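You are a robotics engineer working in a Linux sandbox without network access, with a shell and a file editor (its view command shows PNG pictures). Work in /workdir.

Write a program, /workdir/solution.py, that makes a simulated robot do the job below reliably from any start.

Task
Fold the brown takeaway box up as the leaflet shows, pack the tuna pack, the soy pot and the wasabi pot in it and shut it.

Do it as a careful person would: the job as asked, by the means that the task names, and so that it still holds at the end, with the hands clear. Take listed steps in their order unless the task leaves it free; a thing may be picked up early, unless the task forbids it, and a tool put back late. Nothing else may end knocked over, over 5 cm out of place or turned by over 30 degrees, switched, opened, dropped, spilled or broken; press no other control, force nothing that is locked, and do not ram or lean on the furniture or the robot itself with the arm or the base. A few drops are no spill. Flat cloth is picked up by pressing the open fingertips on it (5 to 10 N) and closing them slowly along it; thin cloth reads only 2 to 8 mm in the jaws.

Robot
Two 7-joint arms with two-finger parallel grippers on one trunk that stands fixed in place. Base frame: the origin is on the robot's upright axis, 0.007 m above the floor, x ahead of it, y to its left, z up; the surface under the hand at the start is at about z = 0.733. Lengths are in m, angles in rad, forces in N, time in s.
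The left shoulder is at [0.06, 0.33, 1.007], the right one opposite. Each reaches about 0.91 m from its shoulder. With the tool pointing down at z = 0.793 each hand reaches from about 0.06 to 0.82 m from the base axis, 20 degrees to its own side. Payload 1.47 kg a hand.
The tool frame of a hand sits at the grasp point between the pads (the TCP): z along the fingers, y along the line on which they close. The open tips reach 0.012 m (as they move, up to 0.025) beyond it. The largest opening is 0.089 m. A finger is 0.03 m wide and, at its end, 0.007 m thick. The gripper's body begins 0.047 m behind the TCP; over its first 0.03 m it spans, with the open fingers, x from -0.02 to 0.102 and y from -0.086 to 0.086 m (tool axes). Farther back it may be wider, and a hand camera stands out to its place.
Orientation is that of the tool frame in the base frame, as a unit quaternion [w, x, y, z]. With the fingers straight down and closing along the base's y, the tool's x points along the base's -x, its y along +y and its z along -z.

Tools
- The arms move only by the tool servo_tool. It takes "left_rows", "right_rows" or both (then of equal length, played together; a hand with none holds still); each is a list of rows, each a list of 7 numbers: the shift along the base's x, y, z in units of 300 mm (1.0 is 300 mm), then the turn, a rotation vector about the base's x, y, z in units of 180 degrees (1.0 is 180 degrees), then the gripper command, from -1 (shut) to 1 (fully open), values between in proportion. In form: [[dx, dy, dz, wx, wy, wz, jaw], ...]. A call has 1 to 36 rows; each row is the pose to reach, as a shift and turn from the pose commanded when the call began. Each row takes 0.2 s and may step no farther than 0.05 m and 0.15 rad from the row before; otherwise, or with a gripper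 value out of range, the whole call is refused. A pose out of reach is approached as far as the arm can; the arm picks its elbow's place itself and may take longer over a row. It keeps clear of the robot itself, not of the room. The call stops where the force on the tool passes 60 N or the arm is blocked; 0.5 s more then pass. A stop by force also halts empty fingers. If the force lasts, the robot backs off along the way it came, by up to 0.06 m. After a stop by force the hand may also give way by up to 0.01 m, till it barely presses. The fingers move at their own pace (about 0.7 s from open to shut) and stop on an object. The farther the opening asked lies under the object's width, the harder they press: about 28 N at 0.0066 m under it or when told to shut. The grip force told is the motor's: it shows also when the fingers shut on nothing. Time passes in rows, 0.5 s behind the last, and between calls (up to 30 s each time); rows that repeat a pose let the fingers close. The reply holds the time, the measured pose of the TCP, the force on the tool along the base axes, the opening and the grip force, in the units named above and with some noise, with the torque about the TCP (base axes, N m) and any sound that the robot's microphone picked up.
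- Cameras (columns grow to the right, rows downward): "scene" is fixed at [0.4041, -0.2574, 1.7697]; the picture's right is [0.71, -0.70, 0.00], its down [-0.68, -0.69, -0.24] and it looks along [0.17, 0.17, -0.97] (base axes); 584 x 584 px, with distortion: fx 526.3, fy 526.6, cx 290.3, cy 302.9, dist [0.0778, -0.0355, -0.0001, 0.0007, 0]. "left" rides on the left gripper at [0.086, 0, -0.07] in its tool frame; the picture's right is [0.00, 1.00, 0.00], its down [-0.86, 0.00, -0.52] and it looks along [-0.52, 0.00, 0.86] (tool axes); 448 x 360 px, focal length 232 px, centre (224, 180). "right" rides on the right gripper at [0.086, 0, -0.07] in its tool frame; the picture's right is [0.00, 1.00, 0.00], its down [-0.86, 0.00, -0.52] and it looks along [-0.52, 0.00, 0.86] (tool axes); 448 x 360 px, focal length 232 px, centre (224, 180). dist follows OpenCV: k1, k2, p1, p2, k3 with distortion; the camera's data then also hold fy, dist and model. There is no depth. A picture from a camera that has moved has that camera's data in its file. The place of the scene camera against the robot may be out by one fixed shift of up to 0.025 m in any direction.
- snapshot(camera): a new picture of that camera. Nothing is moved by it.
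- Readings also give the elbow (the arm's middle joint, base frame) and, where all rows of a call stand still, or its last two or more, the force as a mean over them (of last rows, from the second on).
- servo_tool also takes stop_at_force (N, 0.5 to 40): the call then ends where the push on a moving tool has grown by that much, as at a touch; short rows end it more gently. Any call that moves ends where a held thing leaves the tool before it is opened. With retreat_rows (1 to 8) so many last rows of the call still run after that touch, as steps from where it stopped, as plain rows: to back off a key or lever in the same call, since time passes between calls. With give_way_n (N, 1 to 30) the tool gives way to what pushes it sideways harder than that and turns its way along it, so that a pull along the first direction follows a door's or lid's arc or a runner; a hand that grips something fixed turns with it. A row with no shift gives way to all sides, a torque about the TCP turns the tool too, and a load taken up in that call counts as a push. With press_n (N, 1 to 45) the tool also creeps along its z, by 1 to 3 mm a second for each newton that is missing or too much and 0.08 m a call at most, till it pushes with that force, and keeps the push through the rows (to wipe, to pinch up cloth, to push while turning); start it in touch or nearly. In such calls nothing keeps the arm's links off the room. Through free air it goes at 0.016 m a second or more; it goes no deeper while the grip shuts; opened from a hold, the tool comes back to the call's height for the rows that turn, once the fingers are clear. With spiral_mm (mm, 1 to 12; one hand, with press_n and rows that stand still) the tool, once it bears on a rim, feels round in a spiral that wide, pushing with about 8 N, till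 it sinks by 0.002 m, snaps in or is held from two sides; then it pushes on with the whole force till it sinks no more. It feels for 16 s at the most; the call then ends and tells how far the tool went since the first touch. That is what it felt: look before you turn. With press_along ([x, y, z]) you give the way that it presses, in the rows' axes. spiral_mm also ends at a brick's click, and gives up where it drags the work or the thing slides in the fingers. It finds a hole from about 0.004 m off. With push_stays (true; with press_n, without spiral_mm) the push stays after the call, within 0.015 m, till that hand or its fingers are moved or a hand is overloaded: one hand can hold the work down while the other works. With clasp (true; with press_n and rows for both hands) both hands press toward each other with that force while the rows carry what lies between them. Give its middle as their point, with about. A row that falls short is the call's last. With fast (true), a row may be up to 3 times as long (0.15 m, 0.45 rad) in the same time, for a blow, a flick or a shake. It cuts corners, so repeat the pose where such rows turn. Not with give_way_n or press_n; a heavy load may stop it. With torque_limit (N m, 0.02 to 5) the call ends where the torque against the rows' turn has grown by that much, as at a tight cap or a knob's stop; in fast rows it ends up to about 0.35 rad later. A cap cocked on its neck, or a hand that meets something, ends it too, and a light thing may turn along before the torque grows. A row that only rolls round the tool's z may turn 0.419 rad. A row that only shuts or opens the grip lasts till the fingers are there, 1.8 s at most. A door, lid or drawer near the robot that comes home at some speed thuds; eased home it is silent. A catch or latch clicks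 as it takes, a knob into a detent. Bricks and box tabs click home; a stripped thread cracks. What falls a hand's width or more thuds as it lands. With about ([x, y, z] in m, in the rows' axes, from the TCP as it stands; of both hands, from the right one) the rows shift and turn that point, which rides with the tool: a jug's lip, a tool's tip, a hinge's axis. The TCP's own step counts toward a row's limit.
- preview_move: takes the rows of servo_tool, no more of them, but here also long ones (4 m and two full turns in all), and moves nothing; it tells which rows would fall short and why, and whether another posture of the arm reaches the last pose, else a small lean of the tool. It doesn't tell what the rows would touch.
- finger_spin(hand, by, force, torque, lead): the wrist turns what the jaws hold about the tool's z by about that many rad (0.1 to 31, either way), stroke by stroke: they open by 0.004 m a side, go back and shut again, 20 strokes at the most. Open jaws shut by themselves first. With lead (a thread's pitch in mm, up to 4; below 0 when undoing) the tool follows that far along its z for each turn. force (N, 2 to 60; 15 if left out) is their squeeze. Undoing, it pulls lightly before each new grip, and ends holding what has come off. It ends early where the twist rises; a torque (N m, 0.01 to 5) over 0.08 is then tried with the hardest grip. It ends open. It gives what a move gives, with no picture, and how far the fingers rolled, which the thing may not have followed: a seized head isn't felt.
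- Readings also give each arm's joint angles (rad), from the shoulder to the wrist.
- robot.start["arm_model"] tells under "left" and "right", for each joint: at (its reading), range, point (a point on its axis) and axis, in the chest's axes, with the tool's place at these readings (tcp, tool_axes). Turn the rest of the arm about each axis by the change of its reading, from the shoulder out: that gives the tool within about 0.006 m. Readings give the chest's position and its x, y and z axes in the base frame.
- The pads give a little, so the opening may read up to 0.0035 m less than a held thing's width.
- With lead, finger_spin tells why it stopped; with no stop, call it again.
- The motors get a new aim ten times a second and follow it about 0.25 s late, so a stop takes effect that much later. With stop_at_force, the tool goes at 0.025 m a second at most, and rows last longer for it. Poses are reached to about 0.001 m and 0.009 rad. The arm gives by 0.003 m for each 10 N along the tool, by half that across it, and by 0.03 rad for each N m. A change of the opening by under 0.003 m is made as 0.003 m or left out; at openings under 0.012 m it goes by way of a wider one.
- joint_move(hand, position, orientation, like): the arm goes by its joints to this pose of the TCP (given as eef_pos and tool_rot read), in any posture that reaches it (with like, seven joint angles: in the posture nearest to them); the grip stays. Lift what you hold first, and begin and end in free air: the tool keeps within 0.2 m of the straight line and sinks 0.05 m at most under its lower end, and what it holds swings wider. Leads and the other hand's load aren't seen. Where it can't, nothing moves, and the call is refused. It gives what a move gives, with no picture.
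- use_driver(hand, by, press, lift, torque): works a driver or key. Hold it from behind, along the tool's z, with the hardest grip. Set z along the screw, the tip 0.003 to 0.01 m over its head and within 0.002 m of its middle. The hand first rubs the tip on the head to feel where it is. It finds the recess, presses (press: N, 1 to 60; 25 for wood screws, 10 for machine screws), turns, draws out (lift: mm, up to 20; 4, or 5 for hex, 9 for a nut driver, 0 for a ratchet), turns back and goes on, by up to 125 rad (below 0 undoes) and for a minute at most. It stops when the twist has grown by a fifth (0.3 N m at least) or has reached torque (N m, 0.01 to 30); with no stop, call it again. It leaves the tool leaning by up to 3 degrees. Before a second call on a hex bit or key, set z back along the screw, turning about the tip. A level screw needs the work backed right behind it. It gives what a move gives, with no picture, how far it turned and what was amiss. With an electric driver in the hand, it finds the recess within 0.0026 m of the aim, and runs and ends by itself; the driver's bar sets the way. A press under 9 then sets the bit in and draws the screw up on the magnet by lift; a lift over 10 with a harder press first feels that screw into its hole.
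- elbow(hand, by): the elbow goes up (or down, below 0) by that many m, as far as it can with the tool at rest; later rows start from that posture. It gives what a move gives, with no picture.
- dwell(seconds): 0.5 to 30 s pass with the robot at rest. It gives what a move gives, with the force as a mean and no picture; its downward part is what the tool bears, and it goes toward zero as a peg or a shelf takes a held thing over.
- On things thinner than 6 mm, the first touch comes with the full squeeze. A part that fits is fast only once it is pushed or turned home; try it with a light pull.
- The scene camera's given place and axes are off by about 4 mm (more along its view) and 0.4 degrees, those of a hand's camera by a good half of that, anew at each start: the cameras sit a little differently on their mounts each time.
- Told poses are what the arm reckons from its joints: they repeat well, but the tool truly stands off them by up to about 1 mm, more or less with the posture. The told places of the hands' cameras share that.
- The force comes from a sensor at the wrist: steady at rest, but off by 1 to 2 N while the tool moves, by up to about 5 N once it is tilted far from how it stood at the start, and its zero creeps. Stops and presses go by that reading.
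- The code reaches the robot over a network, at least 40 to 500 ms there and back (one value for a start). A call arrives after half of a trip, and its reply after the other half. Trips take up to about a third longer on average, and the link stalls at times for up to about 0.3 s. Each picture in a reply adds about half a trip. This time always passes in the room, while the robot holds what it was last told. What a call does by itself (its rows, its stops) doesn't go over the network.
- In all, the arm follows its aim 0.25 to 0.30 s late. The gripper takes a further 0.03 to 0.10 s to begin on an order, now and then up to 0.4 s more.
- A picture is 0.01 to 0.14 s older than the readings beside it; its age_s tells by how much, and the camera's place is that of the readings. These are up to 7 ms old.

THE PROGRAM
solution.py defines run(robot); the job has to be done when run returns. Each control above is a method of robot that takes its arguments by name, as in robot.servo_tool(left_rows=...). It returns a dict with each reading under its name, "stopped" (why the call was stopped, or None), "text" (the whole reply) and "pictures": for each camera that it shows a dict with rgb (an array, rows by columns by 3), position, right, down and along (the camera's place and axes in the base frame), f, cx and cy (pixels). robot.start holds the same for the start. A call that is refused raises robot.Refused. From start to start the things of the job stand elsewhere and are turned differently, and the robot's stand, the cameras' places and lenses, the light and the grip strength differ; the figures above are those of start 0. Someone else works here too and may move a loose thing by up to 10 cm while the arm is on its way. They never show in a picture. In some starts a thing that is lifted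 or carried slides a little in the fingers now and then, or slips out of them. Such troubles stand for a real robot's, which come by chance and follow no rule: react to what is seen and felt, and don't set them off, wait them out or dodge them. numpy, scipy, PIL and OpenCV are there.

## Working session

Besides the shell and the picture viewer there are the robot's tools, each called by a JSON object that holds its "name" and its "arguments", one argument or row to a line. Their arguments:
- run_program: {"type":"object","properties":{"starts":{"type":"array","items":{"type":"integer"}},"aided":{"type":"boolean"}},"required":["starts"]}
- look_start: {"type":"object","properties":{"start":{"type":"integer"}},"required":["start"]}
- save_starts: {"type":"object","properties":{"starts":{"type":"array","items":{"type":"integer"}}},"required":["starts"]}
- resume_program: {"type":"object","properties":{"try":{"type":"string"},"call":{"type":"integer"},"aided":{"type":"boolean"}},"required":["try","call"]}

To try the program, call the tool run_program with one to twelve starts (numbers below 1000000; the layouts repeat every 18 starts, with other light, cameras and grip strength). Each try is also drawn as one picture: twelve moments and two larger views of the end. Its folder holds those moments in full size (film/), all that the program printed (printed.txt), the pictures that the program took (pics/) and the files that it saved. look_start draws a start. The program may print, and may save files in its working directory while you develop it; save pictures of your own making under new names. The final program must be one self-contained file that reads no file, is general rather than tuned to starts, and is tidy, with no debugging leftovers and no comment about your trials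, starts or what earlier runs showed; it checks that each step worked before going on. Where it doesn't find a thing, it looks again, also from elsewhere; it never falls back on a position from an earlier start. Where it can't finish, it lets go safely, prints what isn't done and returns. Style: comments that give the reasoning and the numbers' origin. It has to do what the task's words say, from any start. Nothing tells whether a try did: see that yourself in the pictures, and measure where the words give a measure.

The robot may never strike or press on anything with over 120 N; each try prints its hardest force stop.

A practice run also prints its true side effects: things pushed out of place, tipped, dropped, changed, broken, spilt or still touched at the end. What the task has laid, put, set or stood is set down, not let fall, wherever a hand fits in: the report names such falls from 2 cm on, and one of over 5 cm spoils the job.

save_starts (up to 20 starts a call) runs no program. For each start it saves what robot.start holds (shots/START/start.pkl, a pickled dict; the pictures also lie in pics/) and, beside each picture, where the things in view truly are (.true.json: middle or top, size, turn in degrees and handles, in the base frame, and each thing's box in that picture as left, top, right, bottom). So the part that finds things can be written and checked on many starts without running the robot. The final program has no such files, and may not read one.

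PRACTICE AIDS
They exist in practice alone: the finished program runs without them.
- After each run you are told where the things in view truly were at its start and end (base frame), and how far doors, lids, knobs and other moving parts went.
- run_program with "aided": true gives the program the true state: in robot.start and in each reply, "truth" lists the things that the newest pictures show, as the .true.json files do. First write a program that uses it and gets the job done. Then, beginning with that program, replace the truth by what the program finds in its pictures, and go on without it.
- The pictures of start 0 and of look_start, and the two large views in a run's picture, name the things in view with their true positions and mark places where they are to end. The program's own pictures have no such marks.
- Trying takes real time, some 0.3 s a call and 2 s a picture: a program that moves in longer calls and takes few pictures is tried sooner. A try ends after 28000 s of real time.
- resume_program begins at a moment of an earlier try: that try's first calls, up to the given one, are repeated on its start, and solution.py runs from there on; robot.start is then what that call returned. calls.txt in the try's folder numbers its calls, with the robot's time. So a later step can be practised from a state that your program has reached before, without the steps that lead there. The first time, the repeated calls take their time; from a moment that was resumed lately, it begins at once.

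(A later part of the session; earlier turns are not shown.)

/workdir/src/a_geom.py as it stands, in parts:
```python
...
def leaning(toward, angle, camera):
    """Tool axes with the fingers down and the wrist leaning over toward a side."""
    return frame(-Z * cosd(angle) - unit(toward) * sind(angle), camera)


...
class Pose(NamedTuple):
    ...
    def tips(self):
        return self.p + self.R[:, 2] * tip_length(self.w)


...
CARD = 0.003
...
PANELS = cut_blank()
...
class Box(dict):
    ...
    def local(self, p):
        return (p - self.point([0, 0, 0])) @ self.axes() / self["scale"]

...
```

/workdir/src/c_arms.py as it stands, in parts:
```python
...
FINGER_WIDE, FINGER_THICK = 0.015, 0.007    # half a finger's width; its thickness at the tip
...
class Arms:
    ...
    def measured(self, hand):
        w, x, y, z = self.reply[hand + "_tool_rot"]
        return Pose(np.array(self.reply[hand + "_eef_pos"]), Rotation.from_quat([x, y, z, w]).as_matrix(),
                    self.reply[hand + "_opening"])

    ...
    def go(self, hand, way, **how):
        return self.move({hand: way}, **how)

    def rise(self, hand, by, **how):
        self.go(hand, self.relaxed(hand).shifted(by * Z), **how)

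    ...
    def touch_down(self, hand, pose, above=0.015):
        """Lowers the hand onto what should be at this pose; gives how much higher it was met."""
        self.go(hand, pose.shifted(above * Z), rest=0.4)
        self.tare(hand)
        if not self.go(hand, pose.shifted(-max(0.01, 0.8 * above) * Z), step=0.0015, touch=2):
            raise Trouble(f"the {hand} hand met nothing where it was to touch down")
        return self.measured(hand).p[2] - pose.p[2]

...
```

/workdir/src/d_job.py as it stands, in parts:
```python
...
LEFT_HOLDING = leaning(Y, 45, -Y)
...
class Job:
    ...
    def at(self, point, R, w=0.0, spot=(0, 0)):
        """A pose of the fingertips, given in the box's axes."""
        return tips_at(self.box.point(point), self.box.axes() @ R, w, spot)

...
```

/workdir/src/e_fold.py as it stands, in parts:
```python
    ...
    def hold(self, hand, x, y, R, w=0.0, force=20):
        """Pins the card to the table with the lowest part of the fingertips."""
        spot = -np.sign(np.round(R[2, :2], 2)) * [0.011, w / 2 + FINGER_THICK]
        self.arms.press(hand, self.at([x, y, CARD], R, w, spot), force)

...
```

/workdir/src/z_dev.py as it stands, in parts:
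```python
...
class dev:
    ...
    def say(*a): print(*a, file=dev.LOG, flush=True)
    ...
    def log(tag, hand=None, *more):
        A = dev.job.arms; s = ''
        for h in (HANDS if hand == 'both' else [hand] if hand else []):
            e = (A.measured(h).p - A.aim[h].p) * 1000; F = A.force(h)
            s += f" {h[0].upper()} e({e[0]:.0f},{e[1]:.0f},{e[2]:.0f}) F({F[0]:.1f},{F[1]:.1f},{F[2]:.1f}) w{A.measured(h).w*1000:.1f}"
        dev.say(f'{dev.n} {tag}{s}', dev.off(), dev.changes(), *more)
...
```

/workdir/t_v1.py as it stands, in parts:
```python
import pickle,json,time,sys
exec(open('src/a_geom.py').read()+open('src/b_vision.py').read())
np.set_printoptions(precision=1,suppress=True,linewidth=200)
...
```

```bash
cd /workdir && cat src/e_fold.py src/f_pack.py src/g_run.py src/z_dev.py
```

```text
    # ---------------------------------------------------------------------------- folding

    def hold(self, hand, x, y, R, w=0.0, force=20):
        """Pins the card to the table with the lowest part of the fingertips."""
        spot = -np.sign(np.round(R[2, :2], 2)) * [0.011, w / 2 + FINGER_THICK]
        self.arms.press(hand, self.at([x, y, CARD], R, w, spot), force)

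    def peel_blank(self):
        """Nothing gets under flat card. So the near side is pinned while a pad, pushing on the far
        edge, lifts the rest of the blank by friction: that creases the near side enough to leave
        its edge in the air."""
        arms, push = self.arms, 12
        pinning, pad = rot(Z, 30) @ LEFT_HOLDING, leaning(X, 3.5, -Y)
        edge = self.at([SIDE_X + WALL + 0.005, 0, 0], pad, 0.08, (0, -0.04))
        arms.move({"left": self.at([-0.108, 0, 0.1], pinning), "right": edge.shifted(0.07 * Z)})
        self.hold("left", -0.111, 0.006, pinning)
        arms.touch_down("right", edge, 0.006)
        across = self.way(X)
        arms.go("right", arms.aim["right"].shifted(-0.007 * across - 0.0005 * Z), step=0.004, rest=0.2)
        pinned = arms.aim["left"]
        arms.push({"right": -push * across - 2 * Z, "left": 0.6 * push * across - 22 * Z})
        dev.log("peel push", "both")  #DEV
        radius = 2 * SIDE_X + WALL - (arms.measured("right").p - arms.aim["right"].p) @ across
        crease = arms.aim["right"].shifted(-radius * across)
        way = [arms.aim["right"].shifted(z * Z) for z in (0.002, 0.005, 0.01)]
        for angle in (15, 30, 44):
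            arms.go("right", way + [crease.shifted(radius * raised(across, a)) for a in (angle - 7, angle)], step=0.015)
            way, felt = [], arms.force("right") @ raised(across, angle)
            dev.log(f"peel {angle}", "right")  #DEV
            if felt < 1:
                break
            radius -= (push - felt) / STIFFNESS
        arms.go("right", crease.shifted(radius * raised(across, angle)), rest=2)
        arms.go("right", [crease.shifted(radius * raised(across, angle * k)) for k in (0.8, 0.6, 0.4)], step=0.03)
        arms.move({"right": arms.aim["right"].shifted(0.025 * across), "left": pinned}, step=0.008, rest=0.2)
        arms.rise("left", 0.03, step=0.01)
        arms.move({"left": self.at([-0.1, 0.02, 0.08], pinning), "right": self.at([0.05, -0.2, 0.14], RIGHT_UPRIGHT)})
        self.expect(12, 10, "near side")

    def bend(self, crease, outward, depth, camera, peak):
        """The right hand slips its shut fingers under a panel's raised edge and pushes the panel
        over to `peak` degrees. Gives whether the panel was felt there."""
        R = leaning(outward, 15, camera)
        spot = (0, -np.sign(R[:, 1] @ outward) * FINGER_THICK)
        floor = 0.0043      # the fingers' leading edge when their trailing one skims the table

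        def at(out, z):
            return self.at([*crease, z] + outward * out, R, 0, spot)

        def pushing(angle):
            lever = depth - np.interp(angle, [40, 90], [0.0075, 0.013])
            return at(lever * cosd(angle) + CARD / 2 * sind(angle),
                      max(floor, lever * sind(angle) + CARD / 2 * (1 - cosd(angle))))

        arms = self.arms
        arms.go("right", [at(depth + 0.015, depth + 0.015), at(depth + 0.012, floor + 0.003)], rest=0.4)
        arms.tare("right")
        arms.go("right", [at(depth + 0.01, floor)] + [pushing(a) for a in range(0, 51, 10)], step=0.005)
        dev.log("bend 50", "right")  #DEV
        arms.go("right", [pushing(a) for a in np.linspace(60, peak, 10)], step=0.008, rest=0.4)
        for _ in range(2):      # makes up for the arm's give; a crease takes its set in some seconds
            missing = np.clip(pushing(peak).p - arms.measured("right").p, -0.006, 0.006)
            arms.go("right", arms.aim["right"].shifted(missing), step=0.003, rest=2)
        felt = np.linalg.norm(arms.force("right"))
        dev.log("bend peak", "right")  #DEV
        arms.go("right", [pushing(a) for a in np.linspace(peak, 60, 5)] + [at(0.025, depth + 0.02)], step=0.015)
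        dev.log("bend rest")  #DEV
        return felt > 1.2

    def fold_near_side(self):
        for _ in range(3):
            self.peel_blank()
            self.locate()
            self.arms.move({"left": self.at([0.04, 0, 0.05], LEFT_HOLDING, 0.03),
                            "right": self.at([-0.13, -0.16, 0.1], RIGHT_UPRIGHT)})
            self.hold("left", 0.04, 0.008, LEFT_HOLDING, 0.03)
            felt = self.bend((-SIDE_X, -0.02), -X, WALL, -Y, 156)
            self.arms.move({"left": [self.arms.relaxed("left").shifted(0.03 * Z), self.at([0.02, 0.05, 0.1], LEFT_HOLDING, 0.05)],
                            "right": [self.at([-0.12, -0.12, 0.1], RIGHT_UPRIGHT), self.at([0.08, -0.16, 0.12], RIGHT_UPRIGHT)]})
            if felt:
                self.expect(88, 6, "near side")
                self.expect(-20, 15, "near front ear", "near back ear")
                return self.locate()
            self.locate()
        raise Trouble("the near side would not come up")

    def swing(self, hand, path, angle):
        """One hand has the near side in its jaws and swings the blank up along `path` against a
        panel that the other pins, which leaves that panel with its edge in the air."""
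        arms, other = self.arms, HANDS[hand == "left"]
        if not 0.001 < arms.grip(hand, 0) < 0.006:
            raise Trouble("the jaws did not close on the near side")
        grip = arms.aim[hand]
        arms.go(hand, [path(grip, a) for a in np.linspace(0, angle, 10)], rest=2)
        dev.log("swing", "both")  #DEV
        arms.go(hand, [path(grip, a) for a in np.linspace(angle, 0.45 * angle, 4)])
        arms.move({hand: [path(grip, a) for a in np.linspace(0.45 * angle, 0, 5)],
                   other: [arms.relaxed(other).shifted(z * Z) for z in np.linspace(0, 0.035, 5)]})
        arms.grip(hand, 0.04)
        dev.log("swung")  #DEV

    def fold_far_side(self):
        arms = self.arms
        jaws = rot(Y, -15) @ leaning(Y, 30, -Y)
        arms.go("left", self.at([-0.105, 0.055, 0.08], jaws, 0.05))
        arms.go("right", self.at([0.108, -0.05, 0.06], RIGHT_HOLDING))
        self.hold("right", 0.108, -0.05, RIGHT_HOLDING)
        arms.go("left", self.at([-0.093, 0.03, 0.025], jaws, 0.04))
        near, far, axis = self.box.point([-SIDE_X, 0, CARD / 2]), self.box.point([SIDE_X, 0, CARD / 2]), self.way(Y)

        def path(grip, angle):      # the hand turns less than the floor, to stay off the other one
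            return grip.swung(near, axis, 0.4 * angle).shifted(far + rot(axis, angle) @ (near - far) - near)

        self.swing("left", path, 50)
        self.expect(20, 10, "far side")
        arms.move({"left": [self.at([-0.105, 0.055, 0.08], jaws, 0.04), self.at([-0.04, 0.02, 0.09], LEFT_HOLDING, 0.03)],
                   "right": self.at([0.14, -0.12, 0.11], RIGHT_UPRIGHT)})
        self.locate()
        self.hold("left", -0.04, 0.008, LEFT_HOLDING, 0.03)
        if not self.bend((SIDE_X, -0.02), X, WALL, -Y, 156):
            raise Trouble("the far side would not come up")
        self.expect(88, 6, "far side")
        self.expect(-20, 15, "far front ear", "far back ear")
        arms.rise("left", 0.03)

    def fold_ear(self, hand, side, end, R, start, peak):
        """Sweeps an ear round its upright crease with shut fingers; gives whether it was felt."""
        half_x, half_y = np.abs(R[:2, :2]) @ [FINGER_WIDE, FINGER_THICK]

        def pushing(angle):     # the fingers' nearest corner lies on the ear, 42 mm from its crease
            x = 0.091 - 0.042 * sind(angle) + half_x * np.clip(2 * cosd(angle), -1, 1)
            y = EAR_Y + 0.042 * cosd(angle) + (half_y + CARD / 2) * np.clip(2 * sind(angle), 0, 1)
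            return self.at([side * x, end * y, 0.03], R)

        self.arms.go(hand, [pushing(start).shifted(0.05 * Z), pushing(start)], rest=0.4)
        self.arms.tare(hand)
        self.arms.go(hand, [pushing(a) for a in np.linspace(start, peak, 16)], step=0.01, rest=4)
        felt = np.linalg.norm(self.arms.force(hand))
        dev.log("ear peak", hand)  #DEV
        self.arms.go(hand, [pushing(a) for a in np.linspace(peak, 70, 5)] + [pushing(70).shifted(0.05 * Z)], step=0.02)
        dev.log("ear rest")  #DEV
        self.expect(0.6 * peak, 8, f"{SIDE_NAME[side]} {'front' if end > 0 else 'back'} ear")
        return felt > 1.2

    def fold_back_ears(self):
        self.hold("left", 0, 0.048, LEFT_HOLDING, 0.06)
        self.arms.go("right", self.at([0.13, -0.2, 0.12], RIGHT_FOLDING))
        for side in (FAR, NEAR):
            self.locate()
            if not self.fold_ear("right", side, -1, RIGHT_FOLDING, -45, 140):
                raise Trouble("a back ear would not fold")

    def fold_front_ears(self):
        arms = self.arms
        arms.rise("left", 0.04)
        arms.go("left", self.at([0, 0.13, 0.1], LEFT_HOLDING, 0.06))
        arms.move({"left": self.at([0.05, 0.17, 0.1], LEFT_FOLDING), "right": self.at([0, -0.04, 0.09], RIGHT_HOLDING, 0.06)})
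        self.hold("right", 0, -0.05, RIGHT_HOLDING, 0.06)
        for side in (FAR, NEAR):
            self.locate()
            if not self.fold_ear("left", side, 1, LEFT_FOLDING, -45, 140):
                raise Trouble("a front ear would not fold")

    def crease_front(self):
        arms = self.arms
        arms.rise("right", 0.04)
        arms.move({"left": self.at([-0.02, 0.15, 0.1], LEFT_HOLDING),
                   "right": [self.at([x, -0.07, 0.09], RIGHT_HOLDING, 0.05) for x in (0, -0.09)]})
        self.locate()
        self.hold("left", -0.02, 0.143, LEFT_HOLDING)
        arms.go("right", self.at([-SIDE_X, -0.05, 0.025], RIGHT_HOLDING, 0.05))
        crease, axis = self.box.point([0, END_Y, CARD / 2]), self.way(-X)
        self.swing("right", lambda grip, angle: grip.swung(crease, axis, angle), 38)
        self.expect(12, 6, "front")
        arms.move({"left": self.at([0, 0.2, 0.12], LEFT_FOLDING),
                   "right": [self.at([-0.09, -0.07, 0.09], RIGHT_HOLDING, 0.05), self.at([0, -0.04, 0.09], RIGHT_HOLDING, 0.06)]})
        self.hold("right", 0, -0.05, RIGHT_HOLDING, 0.06)
        self.locate()

    def raise_front(self):
        """Lifts the front wall and folds its upper part in over the ears."""
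        R = leaning(Y, 15, X)

        def at(out, z):
            return self.at([0, END_Y + out, z], R, 0, (0, FINGER_THICK))

        def pushing(angle):
            lever = np.interp(angle, [20, 60], [0.1, 0.092])
            return at(lever * cosd(angle) + CARD / 2 * sind(angle),
                      max(0.005, lever * sind(angle) + CARD / 2 * (1 - cosd(angle))))

        arms = self.arms
        arms.go("left", [at(0.12, 0.1), at(0.12, 0.008)])
        arms.go("left", [pushing(a) for a in range(0, 91, 10)], step=0.008)
        dev.log("front 90", "left")  #DEV
        over = [at(-0.044 * sind(a) + CARD / 2 * cosd(a), 0.0535 + 0.04 * cosd(a)) for a in (23, 35, 53, 65)]
        # Pressed down close behind the wall's top, the first of its two creases takes a set too.
        flat = [at(-0.03, 0.064), at(-0.022, 0.058), at(-0.021, 0.053), at(-0.021, 0.045)]
        arms.go("left", over, step=0.005)
        dev.log("over", "left")  #DEV
        arms.go("left", flat, step=0.004, rest=4)
        dev.log("flat", "left")  #DEV
        arms.go("left", [at(-0.025, 0.07), at(0, 0.09), at(0.07, 0.09)], step=0.015)
        dev.log("rest")  #DEV

    def lock_front(self):
        """The open jaws roll the inner wall down over the ears and squeeze it home."""
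        def outer_pad(out, z, lean, w):
            return self.at([0, END_Y + CARD / 2 + out, z], leaning(Y, lean, X), w, (0, -w / 2))

        arms = self.arms
        arms.go("left", [outer_pad(0.1, 0.07, 52, 0.055), outer_pad(0.085, 0.04, 52, 0.055)])
        roll = [(0.03, 0.04, 52, 0.055), (0.002, 0.04, 52, 0.055), (0.001, 0.04, 25, 0.05),
                (0.001, 0.038, 0, 0.045), (0.001, 0.025, 0, 0.037), (0.001, 0.013, 0, 0.028)]
        arms.go("left", [outer_pad(*pose) for pose in roll], step=0.008, turn=0.1)
        dev.log("roll", "left")  #DEV
        for out, w in ((0, 0.02), (0, 0.014), (-0.005, 0)):
            arms.go("left", outer_pad(out, 0.013, 0, w), rest=0.4)
            dev.log("squeeze", "left")  #DEV
        for lean in (5, 10, 15, 0, -8, 0):
            arms.go("left", outer_pad(-0.008 if lean > 0 else -0.005, 0.012, lean, 0), turn=0.05, rest=0.4)
            dev.log(f"rock {lean}", "left")  #DEV
        arms.grip("left", 0.03)
        arms.rise("left", 0.07)
        arms.press("left", self.at([0, 0.087, RIM], LEFT_UPRIGHT), 28, 0.012)
        dev.log("seat", "left")  #DEV
        arms.rise("left", 0.03)
        self.expect(90, 1, "front", "near side", "far side", "near front ear", "far front ear")
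        self.expect(93, 3, "top")
        self.expect(87, 3, "inner")

    def grip_front(self):
        self.arms.go("left", [self.at([0, 0.088, z], LEFT_UPRIGHT, 0.04) for z in (0.08, 0.014)])
        if not 0.006 < self.arms.grip("left", 0) < 0.013:
            raise Trouble("the jaws did not close on the front wall")

    def bring_box_near(self):
        """With the front wall up there is room to draw the box to where the left hand reaches its lid."""
        arms = self.arms
        self.grip_front()
        arms.rise("right", 0.03)
        arms.go("right", [self.at([0, -0.05, 0.09], RIGHT_HOLDING, 0.06), self.at([0, -0.2, 0.14], RIGHT_FOLDING)])
        goal = self.work_place(min(-0.14, self.tray_y - 0.125), 0.11)
        middle = self.box.point([0, 0, 0])
        grip = arms.aim["left"].swung(middle, Z, -self.box["yaw"]).shifted((goal - middle) * [1, 1, 0])
        arms.move({"left": grip, "right": arms.aim["right"].shifted((goal - middle) * [1, 1, 0])}, step=0.012, rest=0.4)
        self.box.update(zip(("x", "y", "yaw"), goal))
        self.locate()

    def crease_lid(self):
        arms = self.arms
        for side in (FAR, NEAR):
            self.fold_ear("right", side, -1, RIGHT_FOLDING, 55, 150)
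        arms.rise("right", 0.1)
        across, grip, tip = self.way(X), arms.aim["left"], 35
        foot, hinge = self.box.point([0, END_Y + CARD / 2, 0]), np.array([0, -END_Y, CARD / 2])

        def tipped(pose, angle=tip):
            return pose.swung(foot, -across, angle)

        def on_lid(x, out, rise, w, slant=0):
            along = raised(-Y, rise)
            return self.at(hinge + x * X + out * along, frame(-along * cosd(slant) - X * sind(slant), X), w)

        arms.go("right", tipped(on_lid(0.11, 0.31, -2, 0.07)))
        arms.go("left", [tipped(grip, a) for a in np.linspace(0, tip, 6)])
        for side, slant, peak in ((FAR, 0, 60), (NEAR, -20, 95)):
            arms.go("right", [tipped(on_lid(side * 0.108, out, -2, 0.07, slant)) for out in (0.29, 0.186)], step=0.03)
            if not 0.001 < arms.grip("right", 0) < 0.006:
                raise Trouble("the jaws did not close on a wing")
            dev.log("wing pinch", "right")  #DEV
            wing, along = on_lid(side * 0.108, 0.186, -2, 0, slant), self.way(raised(-Y, -2))
            crease = self.box.point(hinge + side * WING_X * X)
            twist = [tipped(wing.swung(crease, side * along, a)) for a in np.linspace(0, peak, 9)]
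            arms.go("right", twist, rest=2)
            dev.log("wing twist", "right")  #DEV
            arms.go("right", twist[:3:-1])
            arms.grip("right", 0.03)
            arms.go("right", arms.aim["right"].shifted(0.105 * self.way(raised(-Y, tip - 2))))
        arms.go("right", [tipped(on_lid(0, out, -2, 0.07)) for out in (0.29, 0.235)], step=0.03)
        if not 0.001 < arms.grip("right", 0) < 0.006:
            raise Trouble("the jaws did not close on the flap")

        def on_flap(rise, fold):
            crease = self.box.point(hinge + (WALL + LID) * raised(-Y, rise))
            return on_lid(0, 0.235, rise, 0).swung(crease, -across, fold)

        angles = np.linspace(tip, 0, 8)
        arms.move({"left": [tipped(grip, a) for a in angles],
                   "right": [tipped(on_flap(tip - a, -4), a) for a in angles]}, step=0.02)
        arms.go("right", [on_flap(a, -4) for a in np.linspace(tip, 93, 8)], step=0.03, rest=4)
        dev.log("back up", "right")  #DEV
        arms.go("right", [on_flap(a, 0) for a in np.linspace(93, 25, 8)], step=0.03)
        twist = [on_flap(25, a) for a in np.linspace(0, 60, 7)]
        arms.go("right", twist, step=0.025, rest=2)
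        arms.go("right", twist[:2:-1])
        arms.grip("right", 0.05)
        arms.go("right", arms.aim["right"].shifted(-0.06 * arms.aim["right"].R[:, 2]))
        arms.grip("left", 0.04)
        arms.move({"left": self.at([0, 0.1, 0.14], LEFT_UPRIGHT, 0.04), "right": self.at([0.1, -0.36, 0.22], RIGHT_UPRIGHT)})
        dev.log("lid creased")  #DEV
        self.expect(25, 10, "back")
        self.expect(-2, 3, "lid")
        self.expect(30, 8, "far wing", "flap")
        self.expect(51, 8, "near wing")
        self.locate()

    def fold_wing_and_flap(self):
        arms = self.arms
        arms.go("left", [self.at([0, -0.05, 0.14], LEFT_HOLDING), self.at([-0.02, -0.19, 0.11], LEFT_HOLDING)])
        self.hold("left", -0.02, -0.182, LEFT_HOLDING)
        dev.log("lid held", "left")  #DEV
        if not self.bend((WING_X, -0.255), X, TUCK, -Y, 163):
            raise Trouble("the far wing would not fold")
        arms.go("right", self.at([0.1, -0.38, 0.09], RIGHT_UPRIGHT))
        if not self.bend((0, -(END_Y + WALL + LID)), -Y, TUCK, X, 163):
            raise Trouble("the flap would not fold")
        arms.go("right", arms.aim["right"].shifted(0.15 * Z - 0.05 * self.way(Y)))
        arms.rise("left", 0.15, step=0.02)
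        arms.go("left", self.at([0, 0.1, 0.18], LEFT_HOLDING))
        self.expect(96, 6, "far wing", "flap")
        self.locate()

    # ---------------------------------------------------------------------------- packing

    def see_goods(self, middle, half):
        level = self.box["z"] + TRAY_FLOOR + GOODS_HEIGHT / 2
        found = find_goods(self.look(["left"])[0], np.array([*middle[:2], level]), half, self.grey["left"])
        dev.goods(found)  #DEV
        return found

    def pack(self, name, spot):
        arms = self.arms
        eye = self.goods[name].middle + 0.24 * Z
        arms.go("left", looking_down(eye, -90), rest=0.4)
        thing = self.see_goods(eye, 0.2)[name]
        camera = thing.along if name == TUNA else -Y
        if name == SOY:
            camera = np.cross(Z, self.goods[WASABI].middle - thing.middle)
        camera = camera * np.sign(camera @ [0.3, -1, 0])
        wide = thing.width + 0.016
        grip = tips_at(thing.middle - 0.005 * Z, frame(-Z, camera), wide)
        arms.go("left", grip.shifted(0.05 * Z), rest=0.4)
        self.see_goods(thing.middle, 0.1)
        arms.go("left", grip, step=0.015)
        width = arms.grip("left", thing.width - 0.008)
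        dev.log("grip", "left", arms.reply["left_finger_force"])  #DEV
        down = self.at([*spot, CARD + GOODS_HEIGHT / 2 - 0.005], frame(-Z, -Y), wide).opened(arms.aim["left"].w)
        arms.go("left", [arms.aim["left"].shifted(0.075 * Z), down.shifted(0.075 * Z)], step=0.025)
        dev.log("carried", "left", dev.T[name])  #DEV
        dev.say(arms.touch_down("left", down, 0.008))
        arms.grip("left", width + 0.009)
        dev.log("set", "left", dev.T[name])  #DEV
        arms.rise("left", 0.1, step=0.02)

    def pack_all(self):
        for name, spot in ((TUNA, (-0.032, -0.003)), (SOY, (0.034, -0.033)), (WASABI, (0.034, 0.027))):
            self.pack(name, spot)
        self.arms.go("left", looking_down(self.box.point([0, 0, 0.25]), -90), rest=0.4)
        self.see_goods(self.box.point([0, 0, 0]), 0.15)
        self.locate()

    # --------------------------------------------------------------------------- shutting

    def tuck_wing(self):
        arms, w = self.arms, 0.068
        arms.go("left", self.at([0, 0.088, 0.14], leaning(Y, 35, X)))
        arms.press("left", self.at([0, 0.088, RIM], leaning(Y, 35, X), 0, (0, -FINGER_THICK)), 25, 0.011)

        def under(y, z):
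            return self.at([-0.078, y, z], leaning(-Y, 30, -Y), w, (-0.014, 0))

        def tucking(angle, part):
            along, outside = raised(-Y, angle), raised(-Y, angle - 90)
            jaws = X * cosd(30 * part) + outside * sind(30 * part)
            fingers = raised(Y, -60)
            fingers = unit(fingers - jaws * (fingers @ jaws))
            R = frame(fingers, np.cross(fingers, jaws))
            on_lid = CARD / 2 - w / 2 * jaws @ outside + 0.014 * abs(R[:, 0] @ outside)
            on_wing = -0.112 + 0.041 * part + w / 2 * jaws[0] - 0.014 * abs(R[0, 0])
            out = np.interp(angle, [90, 130], [0.15, 0.13])
            return self.at([on_wing, -END_Y, WALL + CARD / 2] + out * along + on_lid * outside, R, w)

        lift = [under(-END_Y - CARD / 2 - 0.208 * cosd(a), CARD / 2 + 0.208 * sind(a)) for a in np.linspace(15, 90, 10)]
        arms.go("right", [under(-0.36, 0.2), under(-0.34, 0.06)] + lift, step=0.025)
        arms.tare("right")
        for angle, part in ((100, 0), (102, 0.5), (104, 1), (115, 1), (125, 1), (135, 1), (145, 1), (155, 1)):
            arms.go("right", tucking(angle, part), step=0.012)
            dev.log(f"tuck {angle}", "right")  #DEV
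            if np.linalg.norm(arms.force("right")) > 15:
                raise Trouble("a wing did not go in")
        free = arms.aim["right"].shifted(self.way([-0.015, 0, 0.002]))
        arms.go("right", free, step=0.005)
        arms.go("right", [free.shifted(self.way([0, -0.04, 0.06])), free.shifted(self.way([0, -0.04, 0.11]))], step=0.02)
        arms.move({"left": [arms.relaxed("left").shifted(0.006 * Z), self.at([0, 0.2, 0.1], leaning(Y, 35, X))],
                   "right": [arms.aim["right"], self.at([0, 0.02, 0.2], RIGHT_HOLDING)]})
        dev.log("tucked")  #DEV
        self.expect(89, 3, "back", "near wing")
        self.expect(62, 8, "lid")
        self.locate()

    def press_lid(self):
        arms = self.arms
        for angle in (60, 75, 85, 90.5):
            arms.go("right", self.at([0, -END_Y + 0.14 * sind(angle), RIM + 0.14 * cosd(angle)], RIGHT_HOLDING, 0,
                                     (0.012 * np.sign(angle - 70), 0)), step=0.01)
            dev.log(f"lid {angle}", "right")  #DEV
        arms.rise("right", 0.15, step=0.015, rest=1)
        self.expect(90, 8, "lid")
        self.locate()


def run(robot):
    job = dev.begin(robot)  #DEV
    for name in STEPS:
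        if dev.stage(job, name):  #DEV
            try:
                getattr(job, name)()
            except Trouble as e:
                dev.log("TROUBLE " + str(e), "both"); job.look(); break
    dev.stage(job, 'end')  #DEV
STEPS = 'survey place_blank calibrate fold_near_side fold_far_side fold_back_ears fold_front_ears crease_front raise_front lock_front bring_box_near crease_lid fold_wing_and_flap pack_all tuck_wing press_lid'.split()

import pickle, base64, traceback
np.set_printoptions(precision=4, suppress=True, linewidth=220)
class Spy:
    def __init__(s, r): s.r = r; s.start = r.start; s.Refused = r.Refused; dev.note(r.start)
    def __getattr__(s, k):
        f = getattr(s.r, k)
        def g(**a):
            dev.n += 1
            try: rep = f(**a)
            except s.Refused as e: dev.say('   REFUSED', k, str(e)[:300]); raise
            dev.note(rep)
            if k not in ('snapshot', 'preview_move'):
                odd = [l[:200] for l in rep['text'].split('\n') if not l.startswith(('t:', 'stops so far', 'left_', 'right_', 'chest', 'left joints allow', 'right joints allow')) and 'as much as was asked' not in l]
                if odd: dev.say('   !', dev.n, odd)
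                if any('out of reach' in l for l in odd): dev.say({h: rep[h + '_joint angles'] for h in HANDS})
                dev.trace.append((dev.n, {k: v for k, v in rep.items() if k.startswith(('left_', 'right_')) or k == 't'}, dev.ang()))
            return rep
        return g
SHORT = {'left side': 'far side', 'right side': 'near side', 'left front ear': 'far front ear', 'right front ear': 'near front ear', 'left back ear': 'far back ear', 'right back ear': 'near back ear', 'front wall': 'front', 'wall top': 'top', 'inner wall': 'inner', 'back wall': 'back', 'lid': 'lid', 'lid flap': 'flap', 'left lid wing': 'far wing', 'right lid wing': 'near wing'}
def abbr(k): return ''.join(w[0] for w in k.split()) if ' ' in k else k[:3]
class dev:
    n = 0; T = {}; LOG = open('log.txt', 'w'); trace = []; told = {}
    def say(*a): print(*a, file=dev.LOG, flush=True)
    def note(rep):
        for t in dev.T.values(): t['old'] = True
        for t in rep.get('truth', []):
            k = t['name'].replace('brown takeaway box ', ''); dev.T[SHORT.get(k, k)] = dict(t)
    def ang(): return {k: t['now'] for k, t in sorted(dev.T.items()) if 'now' in t}
    def changes():
        out = []
        for k, v in dev.ang().items():
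            if abs(v - dev.told.get(k, 0)) >= 1.5: out.append(f'{abbr(k)}={v:.0f}'); dev.told[k] = v
        return ' '.join(out)
    def off():
        b = dev.T.get('brown takeaway box'); B = dev.job.box
        if not b: return ''
        e = B.local(np.array(b['centre'])) * 1000
        return f"box{'~' if b.get('old') else ''}({e[0]:.1f},{e[1]:.1f},{e[2]-1.5:.1f},{wrap(b['yaw']-180-B['yaw']):.1f}" + (f",tilt {b['tilt']})" if b.get('tilt') else ')')
    def log(tag, hand=None, *more):
        A = dev.job.arms; s = ''
        for h in (HANDS if hand == 'both' else [hand] if hand else []):
            e = (A.measured(h).p - A.aim[h].p) * 1000; F = A.force(h)
            s += f" {h[0].upper()} e({e[0]:.0f},{e[1]:.0f},{e[2]:.0f}) F({F[0]:.1f},{F[1]:.1f},{F[2]:.1f}) w{A.measured(h).w*1000:.1f}"
        dev.say(f'{dev.n} {tag}{s}', dev.off(), dev.changes(), *more)
    def fit(views, matches, result):
        k = np.cumsum([0] + [len(m[0]) for m in matches])
        dev.q = ' '.join(f'{v.camera[0]}{(np.abs(result.fun[a:b]) < 1.5).sum()}/{b - a}' for v, a, b in zip(views, k, k[1:]))
    def keep(job, views):
        pickle.dump((dict(job.box), dict(job.creases), {k: v.copy() for k, v in job.mounts.items()}, [(v.camera, v.picture) for v in views], dev.T, job.grey), open(f'look{dev.n:03d}.pkl', 'wb'))
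    def located(job, doubt):
        B = job.box
        dev.say(f"{dev.n}  LOC ({B['x']:.3f},{B['y']:.3f},{B['yaw']:.1f})", dev.off(), dev.q, *([f"+-({doubt['x']*1000:.1f},{doubt['y']*1000:.1f},{doubt['yaw']:.2f})"] + [f"{abbr(k)}:{B[k]:.0f}/{dev.ang().get(k, -99):.0f}" for k in job.creases if k in doubt and doubt[k] < 1.5 and job.creases[k][1] > 3] if doubt else []))
    def goods(found):
        for k, g in found.items():
            t = dev.T.get(k)
            dev.say('   ', k, g.middle[:2], np.round([g.length * 1000, g.width * 1000], 1), *([np.round((g.middle - t['centre']) * 1000, 1), t['size'], round(wrap(np.degrees(np.arctan2(g.along[1], g.along[0])) - t['yaw'], 180), 1) if k == TUNA else ''] if t else []))
    def begin(robot):
        job = dev.job = Job(Spy(robot)); dev.on = STATE is None
        if STATE:
            dev.n, d, a, dev.T = pickle.loads(base64.b64decode(STATE))
            job.box = Box(d.pop('box')); job.goods = {k: Thing(*v) for k, v in d.pop('goods').items()}; job.__dict__.update(d)
            job.arms.aim = {h: Pose(*v) for h, v in a[0].items()}; job.arms.zero = a[1]
        return job
    def stage(job, name):
        if name == FIRST: dev.on = True
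        if not dev.on: return False
        d = {k: v for k, v in job.__dict__.items() if k not in ('robot', 'arms')}; d['box'] = dict(job.box); d['goods'] = {k: tuple(v) for k, v in d.get('goods', {}).items()}
        pickle.dump((dev.n, d, ({h: tuple(p) for h, p in job.arms.aim.items()}, job.arms.zero), dev.T), open(f'state_{name}.pkl', 'wb'))
        pickle.dump(dev.trace, open('trace.pkl', 'wb'))
        dev.say(f"== {name} call {dev.n} t {job.arms.reply['t']}", dev.off(), ' '.join(f'{abbr(k)}={v:.0f}' for k, v in dev.ang().items() if abs(v) > 1.5))
        if name == LAST: dev.on = False
        return dev.on
```

```bash
cd /workdir && ls runs/046_start64 runs/046_start64/pics | head -60; ./L . 250; cat runs/045_start8/log.txt | cut -c1-220
```

```text
runs/046_start64:
calls.txt
film
film.png
log.txt
look018.pkl
look030.pkl
look042.pkl
pics
printed.txt
solution.py
state_end.pkl
state_place_blank.pkl
state_survey.pkl
trace.pkl

runs/046_start64/pics:
000_left.json
000_left.png
000_right.json
000_right.png
000_scene.json
000_scene.png
005_left.json
005_left.png
006_right.json
006_right.png
007_scene.json
007_scene.png
021_left.json
021_left.png
022_right.json
022_right.png
023_scene.json
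023_scene.png
036_left.json
036_left.png
037_right.json
037_right.png
039_scene.json
039_scene.png
052_left.json
052_left.png
053_right.json
053_right.png
055_scene.json
055_scene.png
056_left.json
056_left.png
057_right.json
057_right.png
058_scene.json
058_scene.png
runs/046_start64
== survey call 0 t 0.0 box(-58.0,-96.0,4.5,0.0) 
6  LOC (0.492,-0.197,0.4) box(-0.3,1.0,0.1,-0.4) l101/135 r298/303
    tuna pack [0.4903 0.0706] [99.7 44.3] [-1.7  0.6 -0.6] [0.101, 0.048, 0.021] 1.2
    wasabi pot [0.456 0.206] [42. 40.] [-3.   2.  -0.6] [0.045, 0.045, 0.021] 
    soy pot [0.4755 0.1368] [41.1 39.1] [-0.5  0.8 -0.6] [0.045, 0.045, 0.021] 
front (np.float64(0.2560000000000001), np.float64(-0.05999999999999972)) tray -0.0035729118333401484
== place_blank call 6 t 9.2 box(-0.3,1.0,0.1,-0.4) 
11 touch L e(0,0,0) F(0.1,0.0,0.0) w0.0 R e(0,0,0) F(-0.1,-0.3,0.3) w0.0 box(-0.3,1.0,0.1,-0.4)  [-0.7012 -0.5592]
12 caged L e(-1,1,-1) F(-1.8,2.6,0.4) w0.0 R e(1,-2,2) F(0.3,-2.9,2.3) w0.0 box(0.7,-2.0,0.1,0.6) 
13 dragged L e(-0,-0,1) F(-0.2,2.0,-0.1) w0.0 R e(0,0,2) F(0.9,0.3,3.6) w0.0 box(-8.5,-29.0,0.7,5.6) 
18  LOC (0.483,-0.223,6.5) box(0.3,-2.7,0.7,-0.5) l135/140 r67/98 s39/72 +-(0.2,0.3,0.06)
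goal [ 0.46   -0.2336  0.    ]
23 touch L e(0,0,0) F(-0.2,0.0,0.1) w0.0 R e(0,0,0) F(-0.2,-0.2,0.7) w0.0 box(0.3,-2.7,0.7,-0.5)  [0.029 0.171]
24 caged L e(-2,2,-1) F(-3.3,3.7,1.8) w0.0 R e(0,-2,2) F(0.6,-2.1,2.7) w0.0 box(-1.6,-1.5,0.7,0.5) 
25 dragged L e(-0,-1,0) F(0.0,0.2,-0.1) w0.0 R e(0,0,2) F(1.0,0.6,3.1) w0.0 box(-1.0,-5.6,0.6,1.5) 
30  LOC (0.482,-0.226,7.6) box(0.4,-2.8,0.6,0.4) l129/137 r77/105 s39/74 +-(0.2,0.3,0.06)
goal [ 0.46   -0.2336  0.    ]
35 touch L e(0,-0,0) F(0.0,0.0,0.3) w0.0 R e(0,0,0) F(0.1,0.0,0.6) w0.0 box(0.4,-2.8,0.6,0.4)  [-0.171  0.171]
36 caged L e(-1,2,-1) F(-2.4,2.4,0.8) w0.0 R e(0,-2,2) F(0.2,-1.8,2.8) w0.0 box(-0.4,-1.7,0.6,0.4) 
37 dragged L e(-0,0,1) F(0.5,-0.4,2.1) w0.0 R e(-0,1,2) F(0.8,0.4,3.0) w0.0 box(0.3,-3.8,0.6,0.4) 
42  LOC (0.482,-0.227,8.4) box(0.2,-3.3,0.6,-0.4) l135/138 r73/91 s39/87 +-(0.2,0.3,0.06)
goal [ 0.46   -0.2336  0.    ]
42 TROUBLE the blank would not slide to the work place L e(-0,0,0) F(0.0,0.1,0.3) w0.0 R e(-1,0,-0) F(0.2,0.1,0.1) w0.0 box(0.2,-3.3,0.6,-0.4) 
== end call 45 t 88.6 box(0.2,-3.3,0.6,-0.4) 
== survey call 0 t 0.0 box(58.0,-101.0,9.5,5.0) 
6  LOC (0.605,-0.200,5.4) box(3.2,-1.8,1.5,-0.4) l126/129 r306/320
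    tuna pack [0.587  0.2017] [95.3 44.8] [-4.  -0.3 -1. ] [0.096, 0.046, 0.02] 0.2
    wasabi pot [0.652 0.07 ] [42.4 39.6] [-2. -1. -2.] [0.045, 0.045, 0.022] 
    soy pot [0.6172 0.1365] [44.6 40.4] [-4.8 -1.5 -2. ] [0.045, 0.045, 0.022] 
front (np.float64(0.4320000000000003), np.float64(0.13000000000000045)) tray -0.016948082673226755
== place_blank call 6 t 9.3 box(3.2,-1.8,1.5,-0.4) 
11 touch L e(0,-0,0) F(-0.1,0.0,0.5) w0.0 R e(0,0,0) F(0.0,-0.3,0.3) w0.0 box(4.1,-2.9,1.5,-0.4)  [0.7543 0.7487]
13 pressed L e(3,-2,10) F(-2.3,1.4,11.5) w0.0 R e(4,-0,9) F(0.4,-0.4,11.4) w0.0 box(5.1,-3.0,1.5,-0.4)  [np.float64(0.7541394131310604), np.float64(0.7483423502033734)]
14 dragged L e(6,1,10) F(2.5,2.6,10.8) w0.0 R e(6,1,9) F(3.5,1.5,11.7) w0.0 box(-62.0,-42.8,0.8,-5.4) 
19  LOC (0.541,-0.246,0.3) box(2.9,-2.0,0.8,-0.3) l65/103 r183/192 s6/14 +-(0.2,0.2,0.06)
goal [ 0.5349 -0.2469  0.    ]
== calibrate call 19 t 35.8 box(2.9,-2.0,0.8,-0.3) 
31  LOC (0.544,-0.247,0.2) box(-0.1,-1.0,0.9,-0.2) l94/117 r182/191 s216/236 l69/86 r103/109 s239/253 l82/97 r158/164 s207/222
1.0041963205200584 {'scene': array([ -1.8,  10.8,   6.7,   2.9, -10.1,   6.8]), 'left': array([-0.7, -3. , -3.3,  1.1, -0.3,  3.4]), 'right': array([ 2.8, -2.9, -1.5, -0.4, -4.5,  1.1])}
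== end call 31 t 48.5 box(-0.1,-1.0,0.9,-0.2) 
```

View /workdir/start0/pics/000_scene.png

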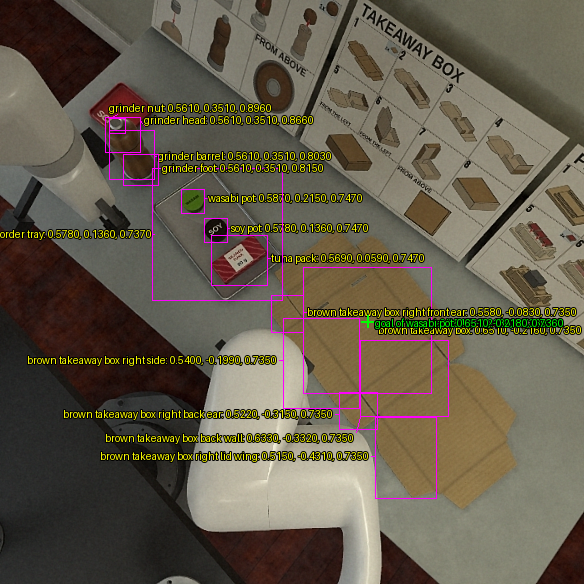

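```bash
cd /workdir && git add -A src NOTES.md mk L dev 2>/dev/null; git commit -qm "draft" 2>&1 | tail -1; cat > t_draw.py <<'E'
import numpy as np, cv2
exec(open('src/a_geom.py').read())
im=np.full((700,1300,3),255,np.uint8)
def P(p): return (int(450-p[1]*2000),int(350-p[0]*2000))
for n,p in PANELS.items():
    cv2.polylines(im,[np.array([P(q) for q in p.outline])],True,(0,0,0),1)
    cv2.putText(im,n,P(p.outline.mean(0)+[0,0.02,0]),0,0.4,(200,0,0))
def fing(c,hx,hy):
    cv2.rectangle(im,P((c[0]-hx,c[1]-hy)),P((c[0]+hx,c[1]+hy)),(0,0,255),1)
fing((-0.0835-0.007,0.1595),.007,.015); fing((0.112+0.007,-0.16),.007,.015)
cv2.imwrite('v/blank.png',im)
E
python3 t_draw.py; cat t_v1.py; cat kin.py | head -60; cat mont.py rect.py
```

```text
bash: line 253: git: command not found
import pickle,json,time,sys
exec(open('src/a_geom.py').read()+open('src/b_vision.py').read())
np.set_printoptions(precision=1,suppress=True,linewidth=200)
class dev:
    def fit(views,matches,result): dev.s=[len(m[0]) for m in matches],round(float(np.median(np.abs(result.fun))),2)
for s in range(18):
    S=pickle.load(open(f'shots/{s}/start.pkl','rb')); T={}
    for c in ('scene','left','right'):
        for t in json.load(open(f'shots/{s}/pics/000_{c}.true.json'))['things']: T[t['name']]=t
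    b=T['brown takeaway box']
    mounts={c:np.zeros(6) for c in MOUNT_PLAY}; V={c:View(c,p,mounts) for c,p in S['pictures'].items()}
    box=Box(dict.fromkeys(PANELS,0.),x=0.55,y=-0.1,z=0.74,yaw=0,scale=1.)
    t=time.time(); search_box(box,[V['right'],V['left']],0.3,180); t1=time.time()
    e=lambda:np.array([(box['x']-b['centre'][0])*1e3,(box['y']-b['centre'][1])*1e3,(box['z']-b['foot_top_z'][0])*1e3,wrap(box['yaw']-b['yaw']+180)])
    e0=e(); u=fit_box(box,[V['right'],V['left']],dict(x=.02,y=.02,yaw=5,z=.02))
    print(s,e0,e(),dev.s,np.array([u['x']*1e3,u['y']*1e3,u['yaw']]),'%.1f %.1f'%(t1-t,time.time()-t1),np.round(table_front([V['scene']],box['z']),3).tolist())
import pickle,numpy as np
from scipy.spatial.transform import Rotation as Rot
from scipy.optimize import least_squares
S=pickle.load(open('/workdir/shots/1/start.pkl','rb'))
M=S['arm_model']
C=np.array(S['chest position'])
def fk(h,q,pts=False):
    m=M[h]; R=np.eye(3); t=np.zeros(3); P=[]
    for ax,at,p,a in zip(m['axis'],m['at'],m['point'],q):
        r=Rot.from_rotvec(np.array(ax)/np.linalg.norm(ax)*(a-at)).as_matrix(); p=np.array(p)
        P.append(C+t+R@p)
        t=t+R@(p-r@p); R=R@r
    p=C+t+R@np.array(m['tcp']); Rt=R@Rot.from_matrix(np.array(m['tool_axes']).T).as_matrix()
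    return (p,Rt,P) if pts else (p,Rt)
def ik(h,p,R,q0=None):
    m=M[h]; q0=np.array(m['at']) if q0 is None else np.array(q0)
    lo,hi=np.array(m['range']).T
    def f(q):
        a,b=fk(h,q); return np.r_[a-p,0.2*Rot.from_matrix(b@R.T).as_rotvec(),1e-4*(q-q0)]
    r=least_squares(f,np.clip(q0,lo+1e-3,hi-1e-3),bounds=(lo,hi)); return r.x,np.linalg.norm(r.fun[:6])
import sys,glob
from PIL import Image,ImageDraw
out,cols,scale=sys.argv[1],int(sys.argv[2]),float(sys.argv[3]); fs=sys.argv[4:]
ims=[Image.open(f).convert('RGB') for f in fs]
ims=[i.resize((int(i.width*scale),int(i.height*scale)),Image.LANCZOS) for i in ims]
w=max(i.width for i in ims);h=max(i.height for i in ims)
W=Image.new('RGB',(w*cols,h*((len(ims)+cols-1)//cols)))
for k,(i,f) in enumerate(zip(ims,fs)):
    i=i.point(lambda v:int(255*(v/255)**0.75))
    ImageDraw.Draw(i).text((3,3),'/'.join(f.split('/')[-3::2]),fill=(255,255,0))
    W.paste(i,((k%cols)*w,(k//cols)*h))
W.save(out)
import numpy as np, cv2
def project(cam,P):
    P=np.asarray(P,float); d=P-np.asarray(cam['position'])
    z=d@np.asarray(cam['along']); x=d@np.asarray(cam['right'])/z; y=d@np.asarray(cam['down'])/z
    if 'dist' in cam:
        k1,k2,p1,p2,k3=cam['dist']; r2=x*x+y*y; g=1+r2*(k1+r2*(k2+r2*k3))
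        x,y=x*g+2*p1*x*y+p2*(r2+2*x*x), y*g+p1*(r2+2*y*y)+2*p2*x*y
    return np.stack([cam['cx']+cam['f']*x, cam['cy']+cam.get('fy',cam['f'])*y],-1)
def rectify(cam,o,u,v,ur,vr,res):
    U,V=np.meshgrid(np.arange(ur[0],ur[1],res),np.arange(vr[0],vr[1],res))
    P=np.asarray(o)+U[...,None]*np.asarray(u)+V[...,None]*np.asarray(v)
    px=project(cam,P).astype(np.float32)-0.5
    return cv2.remap(cam['rgb'],px[...,0],px[...,1],cv2.INTER_CUBIC)
```

View /workdir/v/blank.png

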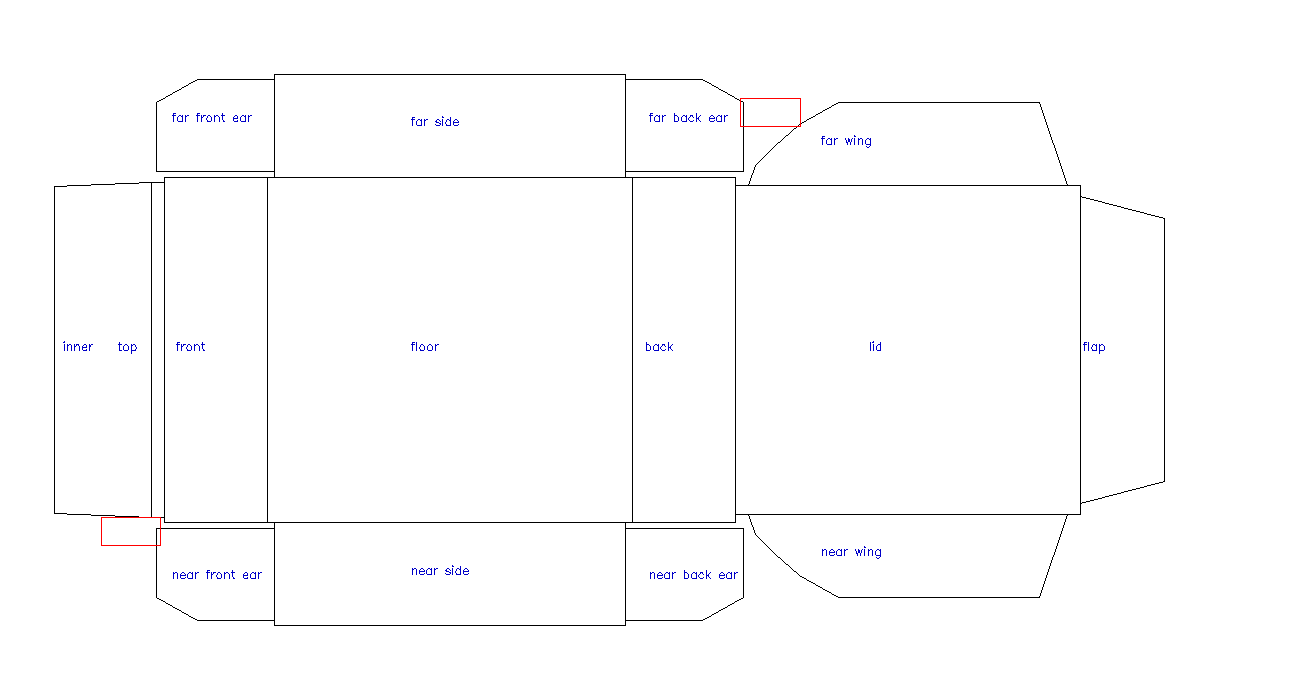

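View /workdir/runs/046_start64/film.png

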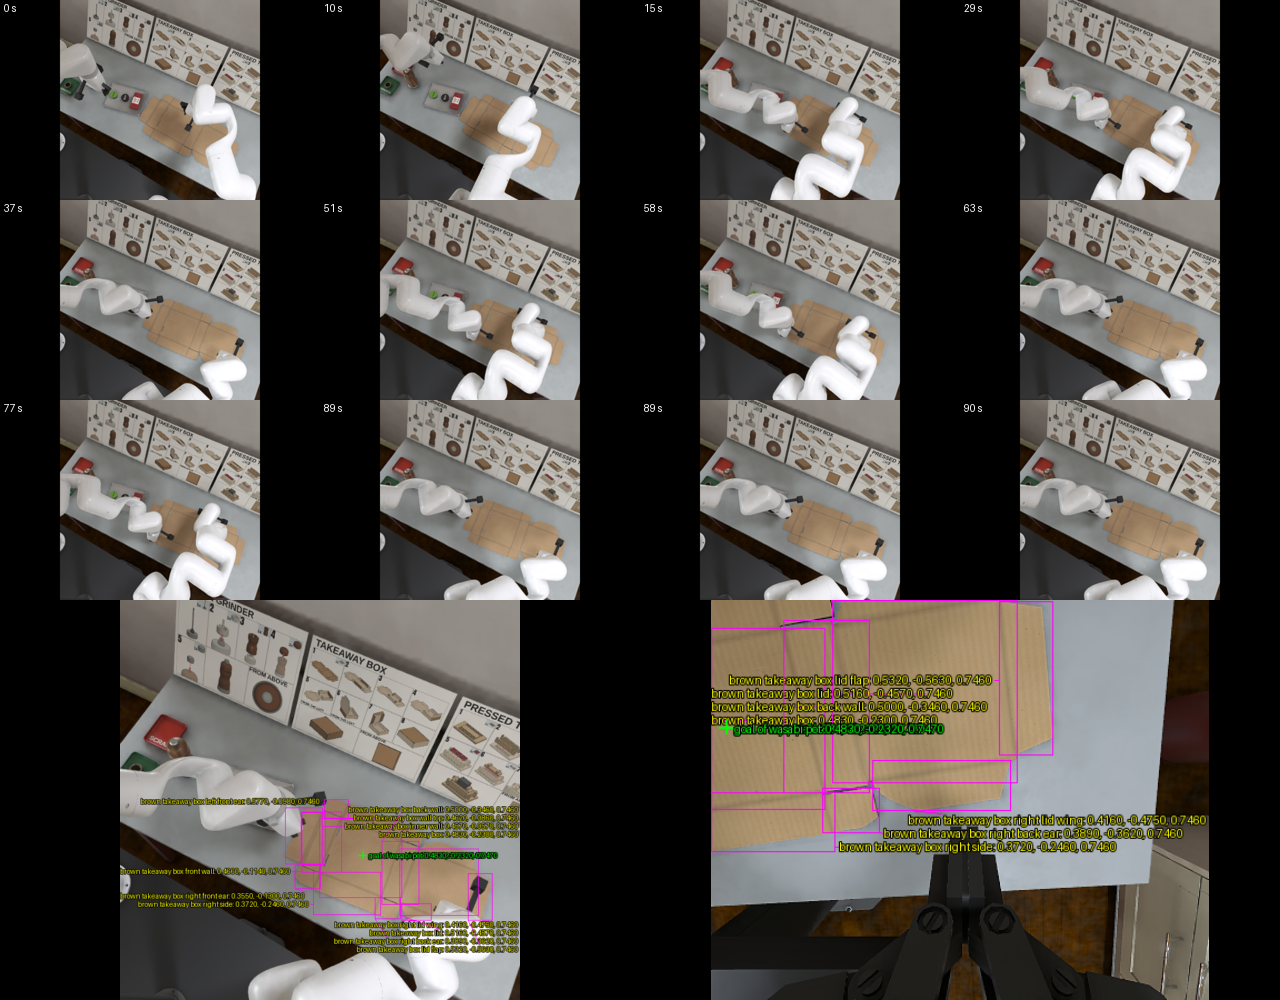

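```bash
cd /workdir && mkdir -p bak && cp -r src bak/src_0 && cat > src/f_zexp.py <<'E'

    def exp(self):
        arms = self.arms
        arms.go("left", self.at([-0.04, 0.05, 0.08], LEFT_HOLDING, 0.03))
        self.hold("left", -0.04, 0.05, LEFT_HOLDING, 0.03)
        for lean in (0, 14):
            R = leaning(-X, lean, -Y); sp = (0, FINGER_THICK)
            arms.go("right", self.at([0.11, -0.115, 0.05], R, 0, sp))
            h = arms.touch_down("right", self.at([0.11, -0.115, CARD], R, 0, sp)); dev.say('card', h * 1000)
            arms.rise("right", 0.015)
            h = arms.touch_down("right", self.at([0.135, -0.165, 0], R, 0, sp)); dev.say('table', h * 1000)
            for x in (0.13, 0.125, 0.12, 0.117, 0.114, 0.111, 0.108):
                arms.go("right", self.at([x, -0.165, h], R, 0, sp), rest=0.4)
                dev.log(f'x {x}', 'right', self.box.local(arms.measured('right').tips()) * 1000)
            arms.go("right", self.at([0.13, -0.165, h], R, 0, sp), rest=0.4)
            arms.rise("right", 0.015)
E
sed -i "s/^STEPS = 'survey place_blank/STEPS = 'survey exp place_blank/" src/g_run.py && cp runs/046_start64/state_place_blank.pkl runs/046_start64/state_exp.pkl && ./mk place_blank 046 exp
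```

```text
/workdir/runs/046_start64 call 6
```

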